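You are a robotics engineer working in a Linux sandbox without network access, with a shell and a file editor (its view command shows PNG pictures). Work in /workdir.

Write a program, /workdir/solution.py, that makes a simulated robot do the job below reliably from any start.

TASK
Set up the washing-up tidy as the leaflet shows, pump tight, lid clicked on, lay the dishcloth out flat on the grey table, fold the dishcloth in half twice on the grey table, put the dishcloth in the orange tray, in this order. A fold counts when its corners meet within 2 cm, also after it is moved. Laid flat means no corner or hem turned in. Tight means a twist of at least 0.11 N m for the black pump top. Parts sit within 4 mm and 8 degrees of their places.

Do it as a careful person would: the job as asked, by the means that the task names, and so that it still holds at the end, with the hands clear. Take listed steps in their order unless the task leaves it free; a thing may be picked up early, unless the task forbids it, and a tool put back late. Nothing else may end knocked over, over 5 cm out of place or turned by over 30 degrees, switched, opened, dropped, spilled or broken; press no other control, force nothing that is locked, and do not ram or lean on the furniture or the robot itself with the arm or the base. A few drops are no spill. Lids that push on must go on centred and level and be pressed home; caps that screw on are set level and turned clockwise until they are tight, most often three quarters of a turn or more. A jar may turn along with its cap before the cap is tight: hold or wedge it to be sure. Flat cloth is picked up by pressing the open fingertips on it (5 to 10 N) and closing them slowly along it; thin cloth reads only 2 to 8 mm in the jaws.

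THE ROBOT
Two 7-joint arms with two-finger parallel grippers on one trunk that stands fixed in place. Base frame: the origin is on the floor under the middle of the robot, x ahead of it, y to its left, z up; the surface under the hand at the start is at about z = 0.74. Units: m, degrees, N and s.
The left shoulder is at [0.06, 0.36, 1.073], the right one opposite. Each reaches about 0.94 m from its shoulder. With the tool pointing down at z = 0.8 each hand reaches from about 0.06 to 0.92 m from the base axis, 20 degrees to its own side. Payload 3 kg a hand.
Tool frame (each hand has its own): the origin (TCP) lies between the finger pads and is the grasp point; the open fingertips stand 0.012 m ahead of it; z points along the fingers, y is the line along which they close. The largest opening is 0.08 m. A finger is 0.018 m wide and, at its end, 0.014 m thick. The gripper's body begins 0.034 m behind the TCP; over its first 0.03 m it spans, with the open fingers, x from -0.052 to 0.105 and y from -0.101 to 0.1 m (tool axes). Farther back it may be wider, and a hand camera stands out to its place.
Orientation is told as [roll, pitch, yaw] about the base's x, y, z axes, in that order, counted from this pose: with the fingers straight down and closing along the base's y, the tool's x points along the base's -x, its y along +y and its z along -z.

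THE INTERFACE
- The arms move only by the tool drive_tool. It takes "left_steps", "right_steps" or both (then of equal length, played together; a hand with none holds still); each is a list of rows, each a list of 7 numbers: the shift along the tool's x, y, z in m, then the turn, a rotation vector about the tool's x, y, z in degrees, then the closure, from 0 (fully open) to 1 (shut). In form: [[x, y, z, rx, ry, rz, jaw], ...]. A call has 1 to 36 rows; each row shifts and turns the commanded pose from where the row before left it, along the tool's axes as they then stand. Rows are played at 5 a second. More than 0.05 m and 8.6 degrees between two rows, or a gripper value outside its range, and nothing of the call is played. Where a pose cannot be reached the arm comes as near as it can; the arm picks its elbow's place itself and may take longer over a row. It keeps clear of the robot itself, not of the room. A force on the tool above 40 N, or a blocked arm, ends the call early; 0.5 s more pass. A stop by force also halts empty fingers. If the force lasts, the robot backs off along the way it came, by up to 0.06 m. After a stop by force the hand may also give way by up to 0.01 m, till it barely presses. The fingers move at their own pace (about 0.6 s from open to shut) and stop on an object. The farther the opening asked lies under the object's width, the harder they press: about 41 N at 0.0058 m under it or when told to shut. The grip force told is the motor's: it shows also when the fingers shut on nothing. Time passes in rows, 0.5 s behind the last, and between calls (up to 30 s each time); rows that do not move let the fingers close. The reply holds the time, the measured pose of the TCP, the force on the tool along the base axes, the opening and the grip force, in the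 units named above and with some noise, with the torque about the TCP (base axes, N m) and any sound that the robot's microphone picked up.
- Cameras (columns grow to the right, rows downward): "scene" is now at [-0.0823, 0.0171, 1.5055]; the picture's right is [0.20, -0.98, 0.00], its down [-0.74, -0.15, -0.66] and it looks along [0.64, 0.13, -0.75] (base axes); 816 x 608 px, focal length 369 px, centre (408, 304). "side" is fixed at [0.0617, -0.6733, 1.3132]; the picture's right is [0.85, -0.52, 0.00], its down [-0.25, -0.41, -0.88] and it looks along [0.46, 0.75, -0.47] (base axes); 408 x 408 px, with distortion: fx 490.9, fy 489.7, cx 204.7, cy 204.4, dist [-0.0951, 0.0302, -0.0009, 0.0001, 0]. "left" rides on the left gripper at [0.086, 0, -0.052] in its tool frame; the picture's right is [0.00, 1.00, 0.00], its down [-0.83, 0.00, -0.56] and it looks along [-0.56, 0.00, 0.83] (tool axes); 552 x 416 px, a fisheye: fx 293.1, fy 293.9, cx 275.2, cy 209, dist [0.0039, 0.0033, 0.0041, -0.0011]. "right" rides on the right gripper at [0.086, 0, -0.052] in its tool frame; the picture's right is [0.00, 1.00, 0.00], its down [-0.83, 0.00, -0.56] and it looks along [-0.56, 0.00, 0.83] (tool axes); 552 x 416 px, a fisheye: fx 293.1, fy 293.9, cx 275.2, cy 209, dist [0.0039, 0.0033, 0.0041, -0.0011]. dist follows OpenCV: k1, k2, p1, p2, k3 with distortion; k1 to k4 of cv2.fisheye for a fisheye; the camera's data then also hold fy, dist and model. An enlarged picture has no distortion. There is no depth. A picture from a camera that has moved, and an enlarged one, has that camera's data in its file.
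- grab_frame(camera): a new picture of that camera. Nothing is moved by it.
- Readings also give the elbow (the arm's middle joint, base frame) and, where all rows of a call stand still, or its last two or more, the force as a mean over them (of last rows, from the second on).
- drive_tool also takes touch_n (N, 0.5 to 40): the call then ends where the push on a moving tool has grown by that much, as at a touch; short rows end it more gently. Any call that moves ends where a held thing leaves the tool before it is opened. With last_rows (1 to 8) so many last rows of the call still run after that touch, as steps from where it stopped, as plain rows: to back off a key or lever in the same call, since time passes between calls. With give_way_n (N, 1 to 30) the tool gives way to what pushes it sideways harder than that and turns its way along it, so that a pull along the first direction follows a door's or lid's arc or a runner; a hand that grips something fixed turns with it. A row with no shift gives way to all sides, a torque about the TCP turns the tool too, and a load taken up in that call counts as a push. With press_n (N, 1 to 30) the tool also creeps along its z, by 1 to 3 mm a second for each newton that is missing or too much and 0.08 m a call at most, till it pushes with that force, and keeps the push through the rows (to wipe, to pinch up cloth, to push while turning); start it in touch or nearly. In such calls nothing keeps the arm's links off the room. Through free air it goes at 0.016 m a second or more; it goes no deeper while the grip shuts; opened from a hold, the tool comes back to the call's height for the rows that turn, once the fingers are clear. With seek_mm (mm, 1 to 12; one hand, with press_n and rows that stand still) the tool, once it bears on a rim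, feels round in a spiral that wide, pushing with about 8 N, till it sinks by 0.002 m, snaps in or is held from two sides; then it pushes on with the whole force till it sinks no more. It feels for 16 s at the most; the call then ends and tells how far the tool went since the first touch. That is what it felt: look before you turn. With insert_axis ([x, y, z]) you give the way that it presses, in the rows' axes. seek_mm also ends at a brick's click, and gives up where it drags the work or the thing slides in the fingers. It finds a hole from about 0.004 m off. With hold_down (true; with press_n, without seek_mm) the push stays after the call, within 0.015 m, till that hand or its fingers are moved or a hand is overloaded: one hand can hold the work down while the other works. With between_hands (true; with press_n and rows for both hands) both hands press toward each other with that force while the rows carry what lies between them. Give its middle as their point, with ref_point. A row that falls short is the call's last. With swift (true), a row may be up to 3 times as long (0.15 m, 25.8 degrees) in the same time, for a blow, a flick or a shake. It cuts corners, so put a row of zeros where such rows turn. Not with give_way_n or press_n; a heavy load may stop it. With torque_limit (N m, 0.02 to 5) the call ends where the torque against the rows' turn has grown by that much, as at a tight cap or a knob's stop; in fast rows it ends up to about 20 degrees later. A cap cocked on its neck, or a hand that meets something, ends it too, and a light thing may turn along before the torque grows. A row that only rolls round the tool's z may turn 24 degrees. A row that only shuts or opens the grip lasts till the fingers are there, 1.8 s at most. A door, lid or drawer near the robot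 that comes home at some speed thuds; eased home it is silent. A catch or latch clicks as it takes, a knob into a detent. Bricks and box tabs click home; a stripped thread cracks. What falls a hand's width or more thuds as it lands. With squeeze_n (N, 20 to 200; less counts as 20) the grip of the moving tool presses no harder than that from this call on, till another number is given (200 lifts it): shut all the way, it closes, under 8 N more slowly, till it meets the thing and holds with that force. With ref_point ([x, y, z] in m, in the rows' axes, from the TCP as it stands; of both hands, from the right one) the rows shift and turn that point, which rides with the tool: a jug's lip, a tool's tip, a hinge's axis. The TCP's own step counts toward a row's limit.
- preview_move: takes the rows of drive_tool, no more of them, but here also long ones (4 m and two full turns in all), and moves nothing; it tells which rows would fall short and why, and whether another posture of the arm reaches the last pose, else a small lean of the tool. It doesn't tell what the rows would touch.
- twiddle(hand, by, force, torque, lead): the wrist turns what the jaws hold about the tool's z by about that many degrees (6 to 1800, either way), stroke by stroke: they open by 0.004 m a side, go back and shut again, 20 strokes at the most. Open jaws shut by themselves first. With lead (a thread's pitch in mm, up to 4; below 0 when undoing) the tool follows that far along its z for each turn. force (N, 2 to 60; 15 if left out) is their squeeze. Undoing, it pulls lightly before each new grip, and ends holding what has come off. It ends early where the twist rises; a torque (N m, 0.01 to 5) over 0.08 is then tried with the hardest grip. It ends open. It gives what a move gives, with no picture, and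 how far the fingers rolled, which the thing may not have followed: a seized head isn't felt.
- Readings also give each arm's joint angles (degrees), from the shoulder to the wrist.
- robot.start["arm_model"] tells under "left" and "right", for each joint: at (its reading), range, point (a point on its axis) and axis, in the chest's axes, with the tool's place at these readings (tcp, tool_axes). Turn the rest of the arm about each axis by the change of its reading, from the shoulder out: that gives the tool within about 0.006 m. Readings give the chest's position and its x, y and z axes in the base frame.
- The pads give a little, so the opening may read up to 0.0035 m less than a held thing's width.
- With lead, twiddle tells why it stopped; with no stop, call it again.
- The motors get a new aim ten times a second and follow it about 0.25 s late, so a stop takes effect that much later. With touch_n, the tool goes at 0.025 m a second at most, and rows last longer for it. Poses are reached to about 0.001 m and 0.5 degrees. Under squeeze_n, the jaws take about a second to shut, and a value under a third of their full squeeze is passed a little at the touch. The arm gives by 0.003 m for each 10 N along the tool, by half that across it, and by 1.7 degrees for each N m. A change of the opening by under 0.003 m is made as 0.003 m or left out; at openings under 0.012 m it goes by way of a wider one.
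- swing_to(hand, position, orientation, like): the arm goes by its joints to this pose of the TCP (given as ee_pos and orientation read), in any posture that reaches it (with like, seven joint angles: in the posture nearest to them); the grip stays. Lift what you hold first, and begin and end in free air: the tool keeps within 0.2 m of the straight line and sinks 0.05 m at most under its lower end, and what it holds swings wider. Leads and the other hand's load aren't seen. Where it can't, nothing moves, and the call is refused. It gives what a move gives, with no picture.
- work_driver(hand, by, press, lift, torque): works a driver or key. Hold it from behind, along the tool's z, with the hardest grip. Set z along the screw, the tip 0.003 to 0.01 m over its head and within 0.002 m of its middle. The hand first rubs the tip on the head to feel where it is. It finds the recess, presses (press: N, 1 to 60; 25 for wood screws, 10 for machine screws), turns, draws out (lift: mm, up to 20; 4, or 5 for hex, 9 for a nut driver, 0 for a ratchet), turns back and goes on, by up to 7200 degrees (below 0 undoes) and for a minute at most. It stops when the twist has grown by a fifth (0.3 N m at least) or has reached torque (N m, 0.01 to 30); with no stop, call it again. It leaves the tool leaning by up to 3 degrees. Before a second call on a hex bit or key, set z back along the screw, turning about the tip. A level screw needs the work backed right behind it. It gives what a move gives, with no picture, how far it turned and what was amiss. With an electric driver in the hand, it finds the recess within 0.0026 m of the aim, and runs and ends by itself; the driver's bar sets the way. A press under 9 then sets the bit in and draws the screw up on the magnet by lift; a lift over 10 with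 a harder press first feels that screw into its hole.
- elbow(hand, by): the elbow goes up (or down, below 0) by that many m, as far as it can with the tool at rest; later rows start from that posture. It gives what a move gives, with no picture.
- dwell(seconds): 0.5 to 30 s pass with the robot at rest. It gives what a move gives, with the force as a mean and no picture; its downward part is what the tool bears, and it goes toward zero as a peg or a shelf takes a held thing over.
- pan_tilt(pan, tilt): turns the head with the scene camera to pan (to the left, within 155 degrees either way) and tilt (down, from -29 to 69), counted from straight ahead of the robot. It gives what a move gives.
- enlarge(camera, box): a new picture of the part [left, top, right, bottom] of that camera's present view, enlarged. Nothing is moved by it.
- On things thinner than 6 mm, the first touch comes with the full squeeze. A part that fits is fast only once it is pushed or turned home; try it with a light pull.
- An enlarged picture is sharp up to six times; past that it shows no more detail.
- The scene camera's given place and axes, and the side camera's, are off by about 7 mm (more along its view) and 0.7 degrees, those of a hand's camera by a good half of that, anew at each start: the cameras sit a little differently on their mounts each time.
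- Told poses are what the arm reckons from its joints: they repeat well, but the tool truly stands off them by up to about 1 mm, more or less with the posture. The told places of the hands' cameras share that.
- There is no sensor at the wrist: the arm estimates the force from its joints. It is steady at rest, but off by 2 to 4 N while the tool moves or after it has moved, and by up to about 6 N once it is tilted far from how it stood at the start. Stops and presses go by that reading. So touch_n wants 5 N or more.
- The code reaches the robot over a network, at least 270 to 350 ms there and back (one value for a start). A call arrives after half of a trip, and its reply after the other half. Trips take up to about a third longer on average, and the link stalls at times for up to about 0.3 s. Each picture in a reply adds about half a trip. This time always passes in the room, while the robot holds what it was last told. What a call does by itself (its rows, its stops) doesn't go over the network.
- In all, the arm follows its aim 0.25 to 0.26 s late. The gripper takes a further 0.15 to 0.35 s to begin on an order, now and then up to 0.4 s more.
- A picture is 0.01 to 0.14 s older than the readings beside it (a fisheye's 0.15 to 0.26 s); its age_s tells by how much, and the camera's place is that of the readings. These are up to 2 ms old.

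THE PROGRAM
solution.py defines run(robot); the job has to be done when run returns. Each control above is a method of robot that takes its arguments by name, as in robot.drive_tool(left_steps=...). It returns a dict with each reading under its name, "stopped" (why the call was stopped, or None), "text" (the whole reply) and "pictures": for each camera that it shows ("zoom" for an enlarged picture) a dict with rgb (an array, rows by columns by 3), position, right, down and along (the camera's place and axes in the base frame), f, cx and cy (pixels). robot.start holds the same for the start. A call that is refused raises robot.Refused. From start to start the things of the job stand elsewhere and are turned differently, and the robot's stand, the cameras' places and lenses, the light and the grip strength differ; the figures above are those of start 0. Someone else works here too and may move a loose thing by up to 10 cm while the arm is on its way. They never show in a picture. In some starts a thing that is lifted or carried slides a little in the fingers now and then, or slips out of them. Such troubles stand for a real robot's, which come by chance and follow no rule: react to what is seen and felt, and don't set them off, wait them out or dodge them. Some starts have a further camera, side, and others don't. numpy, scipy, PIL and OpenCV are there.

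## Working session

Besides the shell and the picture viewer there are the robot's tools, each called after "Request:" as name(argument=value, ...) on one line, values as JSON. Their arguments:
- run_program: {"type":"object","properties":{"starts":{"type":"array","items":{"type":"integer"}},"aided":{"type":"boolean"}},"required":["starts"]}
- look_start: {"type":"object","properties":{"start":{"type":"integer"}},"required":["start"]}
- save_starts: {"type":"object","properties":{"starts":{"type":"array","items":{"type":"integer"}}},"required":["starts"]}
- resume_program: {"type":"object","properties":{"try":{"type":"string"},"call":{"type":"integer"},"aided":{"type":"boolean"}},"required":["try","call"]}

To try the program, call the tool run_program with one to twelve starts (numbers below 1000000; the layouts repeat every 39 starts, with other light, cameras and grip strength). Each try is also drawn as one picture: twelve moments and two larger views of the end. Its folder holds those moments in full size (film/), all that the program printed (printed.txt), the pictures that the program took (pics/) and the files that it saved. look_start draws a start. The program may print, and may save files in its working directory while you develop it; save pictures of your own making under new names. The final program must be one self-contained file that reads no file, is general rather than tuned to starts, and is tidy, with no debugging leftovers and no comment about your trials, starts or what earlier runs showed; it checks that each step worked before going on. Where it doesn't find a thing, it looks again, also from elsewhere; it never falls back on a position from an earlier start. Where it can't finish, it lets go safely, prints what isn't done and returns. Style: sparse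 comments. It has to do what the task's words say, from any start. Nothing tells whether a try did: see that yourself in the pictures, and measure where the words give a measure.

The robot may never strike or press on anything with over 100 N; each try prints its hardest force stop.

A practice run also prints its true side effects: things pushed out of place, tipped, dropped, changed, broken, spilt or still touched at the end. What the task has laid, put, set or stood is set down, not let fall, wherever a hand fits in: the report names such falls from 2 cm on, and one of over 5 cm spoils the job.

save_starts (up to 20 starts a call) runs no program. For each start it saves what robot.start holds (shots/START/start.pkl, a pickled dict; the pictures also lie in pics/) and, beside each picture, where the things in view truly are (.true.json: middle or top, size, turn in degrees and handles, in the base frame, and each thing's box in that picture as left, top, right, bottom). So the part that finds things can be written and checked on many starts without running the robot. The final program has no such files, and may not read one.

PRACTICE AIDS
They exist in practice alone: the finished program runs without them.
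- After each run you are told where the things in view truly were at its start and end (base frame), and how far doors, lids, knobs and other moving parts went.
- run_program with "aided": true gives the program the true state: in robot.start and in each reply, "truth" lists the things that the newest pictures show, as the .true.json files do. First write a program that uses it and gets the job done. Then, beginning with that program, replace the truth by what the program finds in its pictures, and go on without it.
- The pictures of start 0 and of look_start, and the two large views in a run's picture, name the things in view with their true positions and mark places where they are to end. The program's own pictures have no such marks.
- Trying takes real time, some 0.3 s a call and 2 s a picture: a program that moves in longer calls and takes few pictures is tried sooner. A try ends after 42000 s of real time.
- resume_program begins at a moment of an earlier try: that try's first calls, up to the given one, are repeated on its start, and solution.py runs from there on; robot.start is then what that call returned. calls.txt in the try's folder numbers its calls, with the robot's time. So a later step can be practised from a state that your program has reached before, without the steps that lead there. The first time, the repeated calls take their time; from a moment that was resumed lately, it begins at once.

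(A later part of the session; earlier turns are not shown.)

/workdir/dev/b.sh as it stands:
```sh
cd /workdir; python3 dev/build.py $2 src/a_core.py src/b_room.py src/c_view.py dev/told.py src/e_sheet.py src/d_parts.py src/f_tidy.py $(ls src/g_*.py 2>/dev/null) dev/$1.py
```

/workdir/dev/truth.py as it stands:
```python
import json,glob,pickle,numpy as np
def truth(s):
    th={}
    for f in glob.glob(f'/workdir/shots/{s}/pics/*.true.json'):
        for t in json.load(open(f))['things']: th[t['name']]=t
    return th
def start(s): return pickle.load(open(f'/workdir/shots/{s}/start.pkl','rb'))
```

```bash
cd /workdir; cat src/d_parts.py
```

```text
# ---------------------------------------------------------------- seeing the parts

def hoop(radius, z, x=0.0, count=24):
    return radius * heading(np.arange(count) * 360 / count) + (x, 0, z)


def frame(length, width, z, count=40):
    square = hoop(1, 0, count=count)
    return square / np.abs(square).max(-1, keepdims=True) * (length / 2, width / 2, 0) + z * UP


def edge(bright, dark, weight=1.0):
    return [('contrast', bright, weight / 2), ('contrast', dark, -weight / 2)]


def rim(radius, z):
    return edge(hoop(radius, z, count=36), np.vstack([hoop(radius - 0.003, z), hoop(radius + 0.003, z)]), 1.5)


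# How each thing looks: (map, points in the thing's frame, weight).
LOOKS = {
    'base': [('wood', frame(0.206, 0.07, 0.022), 0.5), ('wood', frame(0.236, 0.1, 0.01), -0.3),
             *edge(*(np.vstack([hoop(r + side, 0.022, x) for x, r in WELLS.values()]) for side in (0.0013, -0.0013)))],
    'bottle': [('red', hoop(0.019, 0.076), 0.5), ('dark', hoop(0.006, 0.098), 0.3), *edge(hoop(0.0117, 0.098), hoop(0.009, 0.098))],
    'dish': [('cream', hoop(0.0265, 0.028), 0.3), ('wood', hoop(0.032, 0.028), -0.1), *rim(0.0265, 0.028)],
    'tin': [('cream', hoop(0.012, 0.075), -0.3), ('dark', hoop(0.012, 0.075), 0.2), *rim(0.0205, 0.075)],
    'lid': [('wood', hoop(0.02, 0.017), 0.7), ('wood', hoop(0.028, 0.012), -0.5), ('dark', hoop(0.008, 0.017), -0.5),
            *edge(hoop(0.0212, 0.017), hoop(0.0238, 0.017))],
    'brush': [('wood', np.vstack([hoop(0.02, 0.022), hoop(0.013, 0.053)]), 0.7), ('wood', hoop(0.031, 0.02), -0.5), ('red', hoop(0.013, 0.053), -0.5),
              *edge(hoop(0.0142, 0.052), hoop(0.0172, 0.052), 0.7), *edge(hoop(0.0212, 0.026), hoop(0.0245, 0.026), 0.4)],
    'block': [('wood', frame(0.043, 0.043, 0.056), 0.7), ('wood', frame(0.064, 0.064, 0.04), -0.4), ('dark', hoop(0.0015, 0.056), 0.3),
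              *edge(frame(0.0454, 0.0454, 0.056), frame(0.0506, 0.0506, 0.056))],
    'pump': [('black', np.vstack([hoop(0.016, 0.051, count=16), hoop(0.016, 0.0665, count=16), hoop(0.009, 0.089, count=12)]), 0.8),
             ('black', lattice([0.016, 0.024, 0.032], [-0.0025, 0.0025], [0.081, 0.0855]), 0.3),
             *edge(lattice([0], [0], np.linspace(0.002, 0.04, 8)), np.vstack([hoop(0.0048, z, count=6) for z in (0.005, 0.02, 0.035)]), 0.8),
             *edge(hoop(0.001, 0.001), hoop(0.001, -0.003), 0.3)],
    'tray': [('wood', frame(0.18, 0.23, 0.022), 1), ('wood', frame(0.21, 0.26, 0.012), -0.5), *edge(frame(0.187, 0.237, 0.022, 80), frame(0.193, 0.243, 0.022, 80), 0.5)]}
LOOKS.update({name + ' well': edge(hoop(r + 0.0013, 0.022, count=48), hoop(r - 0.0013, 0.022, count=48)) for name, (_, r) in WELLS.items()})
YAW_STEPS = {'base': np.arange(0, 360, 4.0), 'block': np.arange(0, 90, 10.0), 'tray': np.arange(0, 180, 5.0)}
LEAST_FIT = {'base': 0.6, 'bottle': 0.8, 'dish': 0.6, 'tin': 0.55, 'lid': 0.6, 'block': 0.6, 'brush': 0.45, 'pump': 0.65, 'tray': 0.7}


def shades(rgb):
    return np.log(cv2.GaussianBlur(rgb, (0, 0), 0.7) + 4)


class Sight(View):
    """A picture turned into maps of what its pixels look like; `grey` is the table's shade."""

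    def __init__(self, picture, holder, mount, grey):
        super().__init__(picture, holder, mount)
        shade = shades(self.rgb) - grey
        red, _, blue = np.moveaxis(cv2.GaussianBlur(shade - shade[..., 1:2], (0, 0), 1), -1, 0)
        light, pixels = shade.mean(-1), self.focal[0] / (self.pos[2] - TABLE - 0.02)
        ramp = lambda value, low, high: np.clip((value - low) / (high - low), 0, 1).astype(np.float32)
        smooth = cv2.GaussianBlur(light, (0, 0), 0.0006 * pixels)
        self.maps = {'light': light.astype(np.float32), 'wood': ramp(red - blue, 0.15, 0.3), 'red': ramp(red, 0.24, 0.32), 'dark': ramp(-light, 0.4, 0.8),
                     'cream': ramp(red - blue, 0.02, 0.1), 'black': ramp(-light, 0.35, 0.85) * ramp(np.hypot(red, blue), 0.25, 0.12),
                     'contrast': np.tanh((smooth - cv2.GaussianBlur(light, (0, 0), 0.003 * pixels)) / 0.1).astype(np.float32)}

    def match(self, name, pos, axes):
        """How well the thing would fit at each of these poses."""
        return sum(weight * self.sample(points @ np.swapaxes(axes, -1, -2) + pos[:, None], self.maps[kind]).mean(-1) for kind, points, weight in LOOKS[name])


def scan(name, sights, centre, half, turns, taken=(), lift=0.0, slack=0.006):
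    """The free pose on a grid that fits best, where each picture may be off by `slack`."""
    step = 0.002
    grid, planes, best = ground_grid(centre, half, step), {}, (-99, None)
    barred = -9.0 * (clearance(taken, balls(grid.reshape(-1, 3) + 0.005 * UP)[:, None]) < 0.008).reshape(grid.shape[:2])
    size = 2 * int(max(norm(points).max() for _, points, _ in LOOKS[name]) / step) + 5
    for axes in turns:
        kernels = {}
        for kind, points, weight in LOOKS[name]:
            for x, y, z in points @ axes.T:
                kernel = kernels.setdefault((kind, round((z + lift) / 0.004) * 0.004), np.zeros((size, size), np.float32))
                kernel[size // 2 - round(x / step), size // 2 - round(y / step)] += weight / len(points)
        total = barred
        for n, sight in enumerate(sights):
            fit = 0
            for (kind, z), kernel in kernels.items():
                if (n, kind, z) not in planes:
                    planes[n, kind, z] = sight.sample(ground_grid(centre + z * UP, half + size // 2 * step, step), sight.maps[kind])
                fit = fit + cv2.matchTemplate(planes[n, kind, z], kernel, cv2.TM_CCORR)
            total = total + cv2.dilate(fit, disc(round(slack / step))) + 0.05 * fit
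        if total.max() > best[0]:
            best = total.max(), Pose(grid[np.unravel_index(total.argmax(), total.shape)] + lift * UP, axes)
    return best[1]


def settle(name, sights, pose, reach, turn=0.0):
    """The pose nearby that fits best, and how well it fits."""
    random, pivot = np.random.default_rng(0), COLLAR * UP * (name == 'pump')
    spread, count = vec(reach, reach, turn), 500 if turn else 250
    tries = spread * random.uniform(-1, 1, (6 * count, 3))
    for _ in range(9):
        axes = spin(tries[:, 2:] * UP) @ pose.axes
        pos = on(pose, pivot) + tries * (1, 1, 0) - axes @ pivot
        fit = np.mean([sight.match(name, pos, axes) for sight in sights], 0)
        best, spread = tries[np.argsort(-fit)[:10]], spread * 0.6
        tries = np.vstack([best, np.repeat(best, count // 10, 0) + spread * random.normal(0, 0.25, (count, 3))])
    return Pose(pos[fit.argmax()], axes[fit.argmax()]), fit.max()


def lying(collar, yaw, side, tipped):
    """A pump with its head toward `yaw` and its spout to one side; it rests on its collar or has tipped onto its head."""
    tilt, roll, height = (107.3, 78, 0.0188) if tipped else (90, 66, 0.017)
    axes = spin(yaw * UP) @ spin([0, tilt, 0]) @ spin(side * roll * UP)
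    return Pose(at_height(collar, TABLE + height) - COLLAR * axes[:, 2], axes)


def light_steps(sight, start, across, along):
    """Places on a line over the table top, and how the light rises there on most lines beside it."""
    places = start + np.arange(0, 0.3, 0.0005)[:, None] * across
    light = np.median(sight.sample(places[:, None] + np.linspace(0, 1, 60)[:, None] * along, sight.maps['light']), 1)
    return places, ndimage.gaussian_filter1d(light, 2, order=1)


class Eyes:
    """Finds things with the left hand's camera."""

    def __init__(self, body, room):
        self.body, self.room, self.hand = body, room, body.left
        self.mount, self.grey = np.zeros(6), None

    def look(self, wide=False):
        reply = self.body.call('grab_frame', camera='left') if wide else self.body.call('enlarge', camera='left', box=[110, 0, 440, 295])
        picture = reply['pictures']['left' if wide else 'zoom']
        if self.grey is None:
            view = View(picture)
            self.grey = np.median(view.sample(ground_grid(vec(0.58, 0.22, TABLE), 0.12, 0.005), shades(view.rgb)), (0, 1))
        return Sight(picture, self.hand.axes, self.mount, self.grey)

    def visit(self, target, distance, leans=(0, 10, 20), yaws=np.arange(-180, 180, 15.0)):
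        solids = self.room.solids()
        self.hand.other.park(solids)
        self.hand.swing(self.hand.stations(viewpoints(target, distance, leans, yaws), solids, self.hand.gap, 0.0), solids)
        return self.look()

    def explore(self):
        """Finds the table and all that is on it, and how the camera sits on its mount."""
        room = self.room
        first = self.visit(vec(0.48, 0.3, TABLE), 0.5, yaws=(0, -15, 15))
        self.find_edges(first)
        self.survey(calibrate=True)
        first.correct(self.mount)
        self.find_edges(first)
        outline = Outline(self.find_tray(), vec(room.front + 0.27, room.wall - 0.5, TABLE))
        room.cloth = balls(outline.grid[::25, ::25][outline.mask[::25, ::25] > 0] + 0.008 * UP, 0.02)

    def find_edges(self, sight):
        places, rise = light_steps(sight, vec(0.2, 0.05, TABLE), heading(0), vec(0, 0.45, 0))
        steps = np.flatnonzero((rise > 0.035) & (rise == ndimage.maximum_filter1d(rise, 21)))
        if not len(steps):
            raise Trouble('the front edge of the table is not in view')
        self.room.front = places[steps[-1], 0]
        places, rise = light_steps(sight, vec(self.room.front + 0.02, 0.45, TABLE), heading(90), vec(0.25, 0, 0))
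        self.room.wall = places[rise.argmin(), 1] + 0.01
        log('edges %.4f %.4f' % (self.room.front, self.room.wall))  #DEV

    def find_tray(self):
        room = self.room
        centre = room.things['tray'].pos if 'tray' in room.things else vec(room.front + 0.24, room.wall - 0.68, TABLE)
        for yaws in ((-60, -45, -75, -30, -90), (0, -15, 15, 30), (-135, -150, -120)):
            sight = self.visit(centre, 0.5, (0, 10, 20, 30), yaws)
            pose, fit = settle('tray', [sight], scan('tray', [sight], centre, 0.2, spin(YAW_STEPS['tray'][:, None] * UP), slack=0.002), 0.006, 4)
            told('tray', pose, fit)  #DEV
            if fit > LEAST_FIT['tray']:
                room.things['tray'] = pose
                return sight
        raise Trouble('the tray is not in view')

    def survey(self, calibrate=False):
        """Finds the base and the parts that are not yet in it, from three sides."""
        room, lost = self.room, ['parts']
        centre = vec(room.front + 0.23, room.wall - 0.24, TABLE)
        for yaws in ((0, 80, -150), (-45, 45, -110)):
            sights = []
            for distance, leans, yaw in zip((0.5, 0.46, 0.46), ((0, 10, 20), (15, 5, 25), (10, 0, 20)), yaws):
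                try:
                    sights.append(self.visit(centre, distance, leans, yaw + np.array([0, 15, -15, 30, -30])))
                except Trouble:
                    continue
            if len(sights) < 1 + calibrate:
                continue
            lost = self.find_parts(sights, centre)
            if calibrate and not lost:
                self.calibrate(sights)
                self.find_parts(sights)
            if not lost:
                return
        raise Trouble('cannot find the ' + ', '.join(lost))

    def find_parts(self, sights, centre=None):
        """Searches round `centre`, or only refines what is known; gives the names of the things that do not show."""
        room, lost = self.room, []
        taken = [half_space(vec(room.front, 0, 0), vec(1, 0, 0)), half_space(vec(0, room.wall, 0), vec(0, -1, 0))]
        for name in ('base', 'bottle', 'dish', 'tin', 'lid', 'block', 'brush', 'pump'):
            if name in room.fitted:
                continue
            if centre is None:
                guesses = [room.things[name]]
            elif name == 'pump':
                guesses = self.pump_guesses(sights, centre, taken, room.things['block'])
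            else:
                guesses = [scan(name, sights, centre, 0.29, spin(YAW_STEPS.get(name, np.zeros(1))[:, None] * UP), taken)]
            if name == room.offered:
                guesses += [upright(room.seat(name) + high * UP, yaw) for high in (0, 0.003 if name == 'pump' else PARTS[name].sink)
                            for yaw in range(0, 360, 40 if name == 'pump' else 360)]
            found = [settle(name, sights, guess, 0.008, {'base': 4, 'block': 10, 'pump': 20}.get(name, 0)) for guess in guesses]
            room.things[name], fit = max(found, key=lambda f: f[1] + 0.35 * (f[0].pos[2] > TABLE + 0.003 and f[0].axes[2, 2] > 0.7))
            told(name, room.things[name], fit)  #DEV
            if fit < LEAST_FIT[name] * (0.6 if name == room.offered else 1):
                lost.append(name)
            if name == 'base':
                room.move_base(room.things[name])
            taken += solids_of(name, room.things[name])
        return lost

    @staticmethod
    def pump_guesses(sights, centre, taken, block):
        turns = [lying(centre, yaw, side, False).axes for yaw in range(0, 360, 15) for side in (1, -1)]
        rough = scan('pump', sights, centre, 0.31, turns, taken, 0.017, 0.004)
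        return ([lying(on(rough, COLLAR * UP), bearing(rough.axes[:, 2]), side, tipped) for side in (1, -1) for tipped in (False, True)]
                + [upright(block.pos + 0.006 * UP, yaw) for yaw in range(0, 360, 40)])

    def calibrate(self, sights):
        """The mount for which all pictures agree on where the rims are."""
        things = self.room.things
        rims = {**{name + ' well': (upright(on(things['base'], (x, 0, 0))), 0.022) for name, (x, _) in WELLS.items()},
                **{name: (things[name], ROUND[name][-1][-1]) for name in ('bottle', 'dish', 'tin', 'lid')}}
        heights = np.array([TABLE + top for _, top in rims.values()])
        found = [[settle(name, [sight], pose, 0.012) for name, (pose, _) in rims.items()] for sight in sights]
        pixels = [sight.project(np.array([at_height(pose.pos, z) for (pose, _), z in zip(row, heights)])) for sight, row in zip(sights, found)]
        trust = np.array([[fit > LEAST_FIT.get(name, 0.4) for name, (_, fit) in zip(rims, row)] for row in found])[..., None] + 1e-6

        def misfit(mount):
            for sight in sights:
                sight.correct(mount)
            places = np.array([sight.on_plane(p, heights)[:, :2] for sight, p in zip(sights, pixels)])
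            spacing = (norm(places[:, 0] - places[:, 2]) - WELLS['tin'][0] + WELLS['bottle'][0]) * trust[:, 0, 0] * trust[:, 2, 0]
            return vec((trust * (places - (trust * places).sum(0) / trust.sum(0))).ravel() / 0.0004, spacing / 0.0002, mount / usual)

        usual = np.repeat([0.004, 0.4], 3)
        self.mount = least_squares(misfit, np.zeros(6), x_scale=usual, loss='soft_l1').x
        rest = misfit(self.mount)
        log('mount', self.mount * np.repeat([1000, 1], 3), 'rms %.2f' % np.sqrt(np.mean(rest ** 2)), 'trusted', trust.sum().round())  #DEV

    def confirm(self, name, sight, pose, reach=0.012, turn=0.0, share=1.0):
        """The thing's pose, if it is about where it is expected."""
        found, fit = settle(name, [sight], pose, reach, turn)
        told(name, found, fit, pose)  #DEV
        if fit < share * LEAST_FIT[name] or norm(found.pos - pose.pos) > 2 * reach:
            raise Trouble(f'the {name} is not where it was')
        return found
```

```bash
cd /workdir; cat src/f_tidy.py
```

```text
# ---------------------------------------------------------------- setting up the tidy

YAWS = np.arange(-180, 180, 10.0)
RISE = 0.12


def holder_of(name):
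    return STACKED[name][0] if name in STACKED else 'base'


def lies(pose):
    return pose.axes[2, 2] < 0.7


def tool_on(pose, grip):
    return Pose(on(pose, grip.pos), pose.axes @ grip.axes)


def collar_yaws(pump):
    level = bearing(np.cross(UP, pump.axes[:, 2]) @ pump.axes) + 90
    return (level, level + 180) if lies(pump) else YAWS[np.abs(wrap(YAWS, 180)) <= 40]


class Tidy:
    """The left hand sets up the tidy. A grip is the tool's pose in the frame of the part."""

    def __init__(self, body, room, eyes):
        self.body, self.room, self.eyes, self.hand = body, room, eyes, body.left
        self.origin = None

    def set_up(self):
        for name in PARTS:
            self.insist(self.fit, name)
            if name == 'pump':
                self.insist(self.screw_down)
        self.insist(self.click_lid)

    def insist(self, step, *arguments):
        for tries_left in range(5, -1, -1):
            try:
                return step(*arguments)
            except Trouble as trouble:
                log('TROUBLE', trouble)  #DEV
                self.withdraw()
                if not tries_left:
                    raise trouble
                self.eyes.survey()

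    def withdraw(self):
        """Sets down what is held where it came from, lets go and lifts the hand."""
        hand = self.hand
        if self.origin and hand.gap > 0.01:
            hand.move(at_height(hand.pos, max(hand.pos[2], TABLE + 0.17)))
            hand.swing([self.origin], self.room.solids())
            self.lower(self.origin.pos, 0.01)
        self.let_go(0.012)
        hand.move(at_height(hand.pos, max(hand.pos[2], TABLE + 0.2)), step=0.02)

    def reach(self, pos, axes=None):
        if self.hand.move(pos, axes, touch_n=8)['stopped']:
            raise Trouble('something is in the way')

    def lower(self, pos, slowly):
        """Goes down till the held part bears; gives how far above `pos` that is."""
        if not self.hand.move(pos + slowly * UP, touch_n=8)['stopped']:
            self.hand.move(pos - 0.006 * UP, touch_n=6, step=0.005)
        log('   short by %.4f' % (self.hand.pos[2] - pos[2]))  #DEV
        return self.hand.pos[2] - pos[2]

    def let_go(self, wider):
        hand = self.hand
        hand.move(hand.pos + 0.0005 * UP)
        hand.set_gap(min(hand.gap + wider, OPEN))
        self.origin, hand.load = None, np.zeros((0, 4))

    def picks(self, name, grips, width):
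        pose = self.room.things[name]
        options = [(*tool_on(pose, grip), 0, grip) for grip in grips]
        return self.hand.stations(options, self.room.solids(name), width + 0.02, RISE, 0.0015, near=solids_of(name, pose))

    def puts(self, name, grip):
        room, holder, seat = self.room, holder_of(name), self.room.seat(name)
        options = [(*tool_on(upright(seat, yaw), grip), 0, grip) for yaw in YAWS]
        rise = max(PARTS[name].sink + 0.03, TABLE + 0.12 - seat[2])
        return self.hand.stations(options, room.solids(name, holder), PARTS[name].width + 0.008, rise, 0.0015, near=solids_of(holder, room.things[holder]))

    def plan(self, name):
        """Stations at the part with a grip that also serves at its seat."""
        pose, part, best = self.room.things[name], PARTS[name], (99, None)
        for rank, lean in enumerate((45, 55, 35, 65) if lies(pose) else (0, 10, 20, 30, 40, 50, 60)):
            for pitch, height in lattice(list({lean, -lean}), part.grips):
                extra = rank + 30 * (height - part.grips[0])
                if extra + 0.5 > best[0]:
                    continue
                if name in ('dish', 'lid', 'pump') and not lies(pose):
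                    height += 0.009 * np.sin(np.radians(lean)) + 0.004 * (name == 'pump')
                picks = self.picks(name, [Pose(height * UP, tool_axes(yaw, pitch)) for yaw in (collar_yaws(pose) if name == 'pump' else YAWS)], part.width)
                puts = picks and self.puts(name, picks[0].tag)
                if puts and extra + picks[0].cost + puts[0].cost < best[0]:
                    best = extra + picks[0].cost + puts[0].cost, picks
                    log('PLAN', name, round(best[0], 1), pitch, round(height, 4), 'room %.4f %.4f' % (picks[0].room, puts[0].room))  #DEV
        return best[1]

    def pick(self, name, stations, width):
        hand, room = self.hand, self.room
        if not stations:
            raise Trouble(f'the {name} cannot be reached')
        hand.set_gap(width + 0.02)
        station = hand.swing(stations, room.solids())
        self.reach(station.pos + 0.07 * UP)
        grip = station.tag
        pos, axes = tool_on(self.eyes.confirm(name, self.eyes.look(wide=True), room.things[name], turn=10 * (name == 'pump')), grip)
        hand.move(pos + 0.06 * UP, axes)
        self.reach(pos)
        hand.set_gap(0)
        log('   gap', hand.gap)  #DEV
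        if abs(hand.gap + 0.0013 - width) > 0.0035:
            raise Trouble(f'the grip on the {name} has missed')
        self.origin = station._replace(pos=pos, axes=axes, above=pos + RISE * UP)
        hand.load = spheres_of(name, Pose(-grip.pos @ grip.axes, grip.axes.T))
        del room.things[name]
        if hand.move(pos + RISE * UP, step=0.02)['stopped'] or hand.gap < width - 0.008:
            raise Trouble(f'the {name} has slipped')
        return grip

    def fit(self, name):
        hand, room, part = self.hand, self.room, PARTS[name]
        if norm(room.things[name].pos - room.seat(name)) < 0.004:
            return room.fitted.append(name)
        stations = self.plan(name)
        if not stations and lies(room.things[name]):
            self.lay_pump_free()
            stations = self.plan(name)
        grip = self.pick(name, stations, part.width)
        station = hand.swing(self.puts(name, grip), room.solids(), level=None if name == 'pump' else 12)
        if hand.gap < part.width - 0.008:
            raise Trouble(f'the {name} has slipped')
        seat = self.find_seat(name)
        pos, room.offered, self.body.heard = seat + grip.pos, name, ''
        hand.move(at_height(pos, hand.aim.pos[2]))
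        allowed = 0.0065 if name == 'pump' else 0.003
        if self.lower(pos, part.sink + 0.006 if name != 'pump' else 0.015) > allowed:
            hand.press(9, 10, seek_mm=4)
            log('   short by %.4f' % (hand.pos[2] - pos[2]))  #DEV
            if hand.pos[2] - pos[2] > allowed + min(part.sink / 4, 0.005):
                raise Trouble(f'the {name} does not go into its place')
        if name in ('pump', 'lid'):
            hand.press(*((8, 5) if name == 'pump' else (21, 10)))
        self.let_go(0.025 if name == 'pump' else 0.01)
        expected = upright(at_height(hand.pos, seat[2] + 0.003 * (name == 'pump')), bearing((hand.axes @ grip.axes.T)[:, 0]))
        hand.move(at_height(hand.pos, station.above[2]))
        room.things[name] = self.eyes.confirm(name, self.eyes.look(wide=True), expected, 0.003, 15 * (name == 'pump'), 0.6)
        room.fitted.append(name)

    def find_seat(self, name):
        room, holder, sight = self.room, holder_of(name), self.eyes.look(wide=True)
        if holder != 'base':
            seen = self.eyes.confirm(holder, sight, room.things[holder], share=0.7)
            if name != 'pump' or norm(seen.pos - room.things[holder].pos) > 0.003:
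                room.things[holder] = seen
            return room.seat(name)
        room.move_base(self.eyes.confirm('base', sight, room.things['base'], turn=5, share=0.7))
        well, fit = settle(name + ' well', [sight], upright(at_height(room.seat(name), TABLE)), 0.002)
        told(name + ' well', well, fit, upright(at_height(room.seat(name), TABLE)))  #DEV
        return well.pos + WELL_FLOOR * UP if fit > 0.35 else room.seat(name)

    def lay_pump_free(self):
        """A pump whose collar cannot be reached is taken end to end and laid down in the open."""
        hand, room = self.hand, self.room
        pump = room.things['pump']
        sides = heading(bearing(UP @ pump.axes) + np.array([0, 15, -15, 30, -30, 45, -45]))
        grips = [Pose(0.07 * UP + 0.0165 * side, np.c_[np.cross(side, axis), axis, -side]) for side in sides for axis in (UP, -UP)]
        grip = self.pick('pump', self.picks('pump', grips, 0.04), 0.04)
        solids, collar, options = room.solids()[1:], on(pump, COLLAR * UP), []
        for x, y, yaw in lattice(room.front + np.arange(0.07, 0.33, 0.035), room.wall - np.arange(0.13, 0.5, 0.04), np.arange(90, 271, 30)):
            turn = spin((yaw - bearing(pump.axes[:, 2])) * UP)
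            pose = Pose(vec(x, y, collar[2]) + turn @ (pump.pos - collar), turn @ pump.axes)
            again = [carried(np.vstack([PALM, finger_spheres(0.054)]), *tool_on(pose, Pose(0.062 * UP, tool_axes(a, 45)))) for a in collar_yaws(pose)]
            space = min(clearance(solids, spheres_of('pump', pose)), clearance(solids, max(again, key=lambda s: s[:, 2].mean())))
            if space > 0.01:
                options.append((*tool_on(pose, grip), crowding(space / 4) + abs(yaw - 180) / 120 + 3 * abs(x - 0.55), grip))
        station = hand.swing(hand.stations(options, solids, 0.055, RISE) if options else [], room.solids())
        log('PLAN relay', station.pos, round(station.cost, 1))  #DEV
        self.lower(station.pos, 0.008)
        self.let_go(0.012)
        hand.move(station.above)
        self.eyes.survey()

    def plan_strokes(self):
        """Stations at the pump from which the hand can turn it clockwise by a quarter turn."""
        hand, room = self.hand, self.room
        pos = room.seat('pump') + 0.065 * UP
        solids, best = room.solids('pump', 'bottle'), (99, None)
        turns = spin(np.r_[0:-91:-10][:, None] * UP)[:, None]
        for rank, pitch in enumerate((0, 15, -15, 30, -30)):
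            stations = best[0] > rank + 1 and hand.stations([(pos, tool_axes(yaw, pitch), 0, None) for yaw in YAWS], solids, OPEN, 0.07)
            if not stations:
                continue
            axes = turns @ np.array([s.axes for s in stations])
            q, fine = hand.chain.follow(np.array([s.q for s in stations]), np.broadcast_to(pos, axes.shape[:-1]), axes)
            space = np.minimum(clearance(solids, carried(np.vstack([PALM, finger_spheres(OPEN)]), pos, axes)), clearance(solids, hand.chain.spheres(q)) / 2).min(0)
            cost = (np.array([s.cost for s in stations]) + rank + crowding(space) + 99 * ((space < 0.002) | ~fine.all(0))
                    + np.maximum(15 - hand.chain.leeway(q).min(0), 0) / 5 + np.maximum(45 - q[..., 3].min(0), 0) / 10)
            if cost.min() < best[0]:
                best = cost.min(), [stations[i] for i in np.argsort(cost) if cost[i] < 99]
                log('PLAN strokes', round(best[0], 1), pitch, round(bearing(-best[1][0].axes[:, 0])))  #DEV
        if not best[1]:
            raise Trouble('there is no room to turn the pump')
        return best[1]

    def stroke(self, station, most, force=0, parts=1):
        """Grips the collar clear of the spout and turns it clockwise by up to `most`; gives the angle and the mean twist."""
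        hand, pump = self.hand, self.room.things['pump']
        grip, notch = at_height(pump.pos, station.pos[2]), 2.5
        fingers = np.vstack([finger_spheres(gap) for gap in (0.034, 0.046, 0.058)] + [PALM])
        free = clearance(solids_of('pump', pump)[-1:], carried(fingers, grip, spin(np.arange(0, 360, notch)[:, None] * UP) @ station.axes)) > 0.001
        late = lambda turned: next((n for n in range(36) if free[turned - n]), 99)
        most = max(round(most / notch), 1)
        if late(0) > 36:
            raise Trouble('the spout is in the way')
        turn = notch * max(range(1, min(36 - late(0), most) + 1), key=lambda n: 1.01 * n - late(n) * (n < most))
        way = hand.path(grip + 0.012 * UP, spin(-notch * late(0) * UP) @ station.axes, turn=8.4)
        self.body.play({hand: way + hand.path(grip, start=way[-1])})
        hand.set_gap(0)
        if abs(hand.gap - 0.033) > 0.003:
            raise Trouble('the grip on the pump has missed')
        way, twists = hand.path(grip - GIVE * force * UP, count=2), []
        for _ in range(parts):
            way += hand.path(axes=spin(-turn / parts * UP) @ hand.aim.axes, turn=8.4, start=way[-1] if way else None)
            if self.body.play({hand: way})['stopped']:
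                raise Trouble('the pump jams')
            way, twists = [], twists + [hand.torque[2]]
        log('   stroke late %.0f turn %.0f force %.0f twist %.2f z %.4f' % (notch * late(0), turn, hand.force[2], np.mean(twists), hand.pos[2]))  #DEV
        self.room.things['pump'] = Pose(pump.pos, spin(-turn * UP) @ pump.axes)
        self.body.play({hand: [(grip, hand.aim.axes, 1), (grip, hand.aim.axes, 0)]})
        return turn, np.mean(twists)

    def find_pump(self, station):
        """Looks at the pump on the bottle; gives how far its spout is anticlockwise of where the leaflet shows it."""
        room = self.room
        self.hand.move(station.above, station.axes, turn=8.4)
        sight = self.eyes.look(wide=True)
        pump = self.eyes.confirm('pump', sight, room.things['pump'], turn=60)
        room.move_base(self.eyes.confirm('base', sight, room.things['base'], turn=8, share=0.5))
        room.things['pump'] = pump
        return wrap(bearing(pump.axes[:, 0]) - bearing(room.things['base'].axes[:, 0]) + 90)

    def screw_down(self):
        """Pressed into its well, the bottle holds against the twist; unpressed, it turns along till the spout points right."""
        self.hand.set_gap(OPEN)
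        station = self.hand.swing(self.plan_strokes(), self.room.solids())
        self.find_pump(station)
        turned = 0
        while turned < 600:
            turned += self.stroke(station, 90, 10 if turned < 400 else 22)[0]
        for force in (29, 32, 34):
            twist = self.stroke(station, 45, force, 6)[1] - self.stroke(station, 45, 0, 6)[1]
            log('   twist %.2f' % twist)  #DEV
            if twist > 0.12:
                break
        for _ in range(3):
            rest = self.find_pump(station)
            log('   spout off %.0f' % rest)  #DEV
            if abs(rest) < 6:
                break
            rest %= 360
            while rest > 1.5:
                rest -= self.stroke(station, rest)[0]

    def click_lid(self):
        hand, room = self.hand, self.room
        for force in (30, 35):
            if 'snap' in self.body.heard:
                return
            hand.set_gap(0.012)
            options = [(room.things['lid'].pos + 0.029 * UP, tool_axes(yaw, pitch), abs(pitch) / 10, None) for yaw in YAWS for pitch in (0, 15, -15, 30, -30)]
            station = hand.swing(hand.stations(options, room.solids('lid', 'tin'), 0.012, 0.07), room.solids())
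            lid = self.eyes.confirm('lid', self.eyes.look(wide=True), room.things['lid'], share=0.6)
            self.lower(lid.pos + 0.029 * UP, 0.01)
            hand.press(force, 12)
            hand.move(station.above)
```

```bash
cd /workdir; cat dev/told.py dev/build.py dev/p1.py dev/fake.py
```

```text
NAMES = {'tidy base': 'base', 'brown soap bottle': 'bottle', 'black pump top': 'pump', 'pump block': 'block', 'brush dish': 'dish',
         'round pot brush': 'brush', 'steel tin': 'tin', 'wooden tin lid': 'lid', 'orange tray': 'tray', 'tidy leaflet': 'leaflet'}


def told(name, pose, fit, guess=None):
    t = {NAMES.get(k): v for k, v in _LOG['truth'].items()}.get('base' if 'well' in name else name)
    s = '   SEEN %s fit %.2f at %s yaw %.0f' % (name, fit, pose.pos.round(4), bearing(pose.axes[:, 0 if pose.axes[2, 2] > 0.7 else 2]))
    if guess is not None: s += ' moved %s' % ((pose.pos - guess.pos)[:2] * 1000).round(1)
    if t:
        c = np.array(t['centre'])
        if 'well' in name: c = c + WELLS[name.split()[0]][0] * heading(t['yaw'])
        p = on(pose, (0.0085, 0, 0.045)) if name == 'pump' else pose.pos
        s += ' err %s true yaw %.0f tilt %.0f foot %.3f' % (((p - c)[:2] * 1000).round(1), t['yaw'], t['tilt'], t['foot_top_z'][0])
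    log(s)
"""build.py [final] parts...: concatenates src parts into solution.py (or dev/mod.py with 'mod')."""
import sys,re
args=sys.argv[1:]
final='final' in args; mod='mod' in args
parts=[a for a in args if a not in('final','mod')]
out=[]
for i,p in enumerate(parts):
    s=open('/workdir/'+p).read().strip('\n')
    if final:
        s=re.sub(r'(?ms)^ *#DEV\{.*?#DEV\}\n?','',s)
        s='\n'.join(l for l in s.split('\n') if '#DEV' not in l).replace(' as e:',':')
    out.append(s)
    if i==0 and not final: out.append(open('/workdir/dev/devhead.py').read())
open('/workdir/dev/mod.py' if mod else '/workdir/solution.py','w').write('\n\n\n'.join(out)+'\n')
"""Planning of all assembly steps on the saved layouts."""
import sys,time; sys.path.insert(0,'/workdir/dev')
from fake import *
from told import NAMES
def layout(n):
    T=truth(n); room=Room(); t=T['grey table']['top']; room.front=t[0]-0.357; room.wall=t[1]+0.459
    for k,t in T.items():
        name=NAMES.get(k)
        if k=='dishcloth': room.cloth=balls([vec(np.array(t['centre'][:2])+d,TABLE+.008) for d in lattice(*[np.arange(-.05,.051,.025)]*2)],.02)
        if name in(None,'leaflet'): continue
        c=np.array(t['centre'])
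        if name!='pump': room.things[name]=upright(at_height(c,TABLE),t['yaw'])
        elif t['tilt']<20: room.things[name]=upright(c-.0085*heading(t['yaw']-90)-.045*UP,t['yaw']-90)
        else:
            y=t['yaw']-90+62.6*(t['tilt']>100); room.things[name]=lying(c+.014*heading(y)-.007*heading(y+90),y,1,t['tilt']>100)
    return room
if __name__=='__main__':
  for n in map(int,sys.argv[1:]):
    print('=====',n); f=Fake(n); body=Body(f); room=layout(n); job=Tidy(body,room,None); t0=time.time()
    mod.trace=lambda *a:None
    body.right.park(room.solids()); body.left.park(room.solids())
    for name in list(PARTS)[:int(os.environ.get('N',6))]:
        try:
            h=body.left; st=job.plan(name)
            if not st and name=='pump':
                def pick(name,stations,width):
                    s=h.swing(stations,room.solids()); print('   end grip %.1f room %.4f'%(s.cost,s.room)); job.g=s.tag; room.things.pop(name); return s.tag
                class Ey:
                    def survey(s):
                        P=h.aim; room.things['pump']=Pose(P.pos-RISE*UP-P.axes@job.g.axes.T@job.g.pos,P.axes@job.g.axes.T)
                job.pick=pick; job.eyes=Ey(); job.lay_pump_free(); st=job.plan(name)
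            if not st: raise Trouble('no plan')
            s=h.swing(st,room.solids()); grip=s.tag
            h.load=spheres_of(name,Pose(-grip.pos@grip.axes,grip.axes.T)); room.things.pop(name)
            h.swing(job.puts(name,grip),room.solids(),level=None if name=='pump' else 12)
        except Trouble as e: print('   !!!',name,e)
        h.load=np.zeros((0,4))
        room.things[name]=upright(room.seat(name),bearing(room.things['base'].axes[:,0])-90); room.fitted.append(name)
        if name=='pump':
            try: h.swing(job.plan_strokes(),room.solids())
            except Trouble as e: print('   !!!',e)
    print('   cpu %.0f'%(time.time()-t0))
"""Kinematic stand-in for the robot: only for catching coding errors and timing plans."""
import sys; sys.path.insert(0,'/workdir/dev')
import numpy as np, mod
from mod import *
from truth import truth, start
class Fake:
    class Refused(Exception): pass
    def __init__(s,n):
        s.start=dict(start(n)); s.T=truth(n); s.start['truth']=list(s.T.values()); s.b=Body(s); s.t=0; s.first=True
        s.q={h.name:h.q for h in (s.b.left,s.b.right)}; s.gap={'left':0.08,'right':0.08}
    def reply(s):
        r={'t':s.t,'stopped':None,'text':'','pictures':s.start['pictures']}
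        for h in (s.b.left,s.b.right):
            p,a=h.chain.pose(s.q[h.name]); n=h.name
            r.update({n+'_ee_pos':p.round(4).tolist(),n+'_orientation':Rotation.from_matrix(a*[-1,1,-1]).as_euler('xyz',degrees=True).round(1).tolist(),n+'_ft_force':[0,0,0],n+'_ft_torque':[0,0,0],n+'_joint angles':s.q[n].round(1).tolist(),n+'_finger_gap':s.gap[n],n+'_grasp_force':0})
        return r
    def swing_to(s,hand,position,orientation,like): s.q[hand]=np.array(like); s.t+=2; return s.reply()
    def drive_tool(s,left_steps=None,right_steps=None,**kw):
        for h,rows in ((s.b.left,left_steps),(s.b.right,right_steps)):
            if not rows: continue
            p,a=h.chain.pose(s.q[h.name])
            for r in rows:
                assert norm(np.array(r[:3]))<0.0501 and (norm(np.array(r[3:6]))<8.6 or abs(r[5])<24.01),r
                p=p+a@r[:3]; a=a@spin(r[3:6]); s.q[h.name]=h.chain.approach(s.q[h.name],p,a,3); s.gap[h.name]=0.08*(1-r[6])
        s.t+=0.8+0.2*len(left_steps or right_steps); return s.reply()
    def __getattr__(s,n): return lambda **kw: s.reply()
```

```bash
cd /workdir; sh dev/b.sh r_asm mod; N=2 python3 dev/p1.py 9 13 3 6 2>&1 | grep -v '^  #' | head -60; cat dev/plan_view.py | head -40; ls shots/9/pics
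```

```text
===== 9
PLAN bottle 4.1 -20.0 0.069 room 0.0059 0.0605
PLAN bottle 3.8 -20.0 0.074 room 0.0089 0.0576
   !!! pump there is no free way for the left arm
PLAN strokes 0.1 0 30
   cpu 1
===== 13
PLAN bottle 2.9 0.0 0.069 room 0.0050 0.0543
PLAN bottle 2.1 0.0 0.074 room 0.0100 0.0572
   end grip 2.1 room 0.0030
PLAN relay [0.4056 0.2416 0.7713] 2.0
   short by -0.0060
PLAN pump 9.5 -55.0 0.062 room 0.0020 0.0236
PLAN pump 7.9 65.0 0.062 room 0.0023 0.0240
PLAN strokes 0.3 0 -40
   cpu 3
===== 3
PLAN bottle 3.1 0.0 0.069 room 0.0050 0.0382
PLAN bottle 2.3 0.0 0.074 room 0.0100 0.0382
   end grip 0.6 room 0.0125
PLAN relay [0.3886 0.3082 0.7729] 2.0
   short by -0.0060
PLAN pump 5.1 -45.0 0.062 room 0.0022 0.0118
PLAN strokes 2.4 0 120
   cpu 4
===== 6
PLAN bottle 5.3 -30.0 0.069 room 0.0047 0.0345
   end grip 0.9 room 0.0164
PLAN relay [0.4    0.0672 0.7713] 1.5
   short by -0.0060
PLAN pump 3.5 -45.0 0.062 room 0.0022 0.0276
PLAN strokes 0.1 0 -120
   cpu 2
from p1 import *
ims=[]
for n in map(int,sys.argv[1:]):
    r=layout(n); G=ground_grid(vec(r.front+.25,r.wall-.25,TABLE),.26,.002)
    im=np.full(G.shape,230,np.uint8)
    for z,c in((.012,170),(.03,130),(.06,80)):
        d=clearance(r.solids()[1:],balls(G.reshape(-1,3)+z*UP)[:,None]).reshape(G.shape[:2]); im[d<.001]=c
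    d=np.min([clearance(solids_of('pump',r.things['pump']),balls(G.reshape(-1,3)+z*UP)[:,None]).reshape(G.shape[:2]) for z in(.01,.017,.025,.033,.06)],0); im[d<.001]=(0,0,255)
    cv2.putText(im,str(n),(200,250),0,.7,(255,0,0),2); ims.append(im)
cv2.imwrite('v/a.png',np.vstack([np.hstack(ims[i:i+5]) for i in range(0,len(ims),5)]))
000_left.json
000_left.png
000_left.true.json
000_right.json
000_right.png
000_right.true.json
000_scene.json
000_scene.png
000_scene.true.json
000_side.json
000_side.png
000_side.true.json
```

```bash
cd /workdir/dev; python3 plan_view.py $(seq 0 19); python3 -c "
import cv2
a=cv2.imread('/workdir/shots/9/pics/000_left.png'); cv2.imwrite('/workdir/dev/v/b.png',cv2.resize(a,None,fx=2,fy=2,interpolation=cv2.INTER_CUBIC))"
```

```text
(no output)
```

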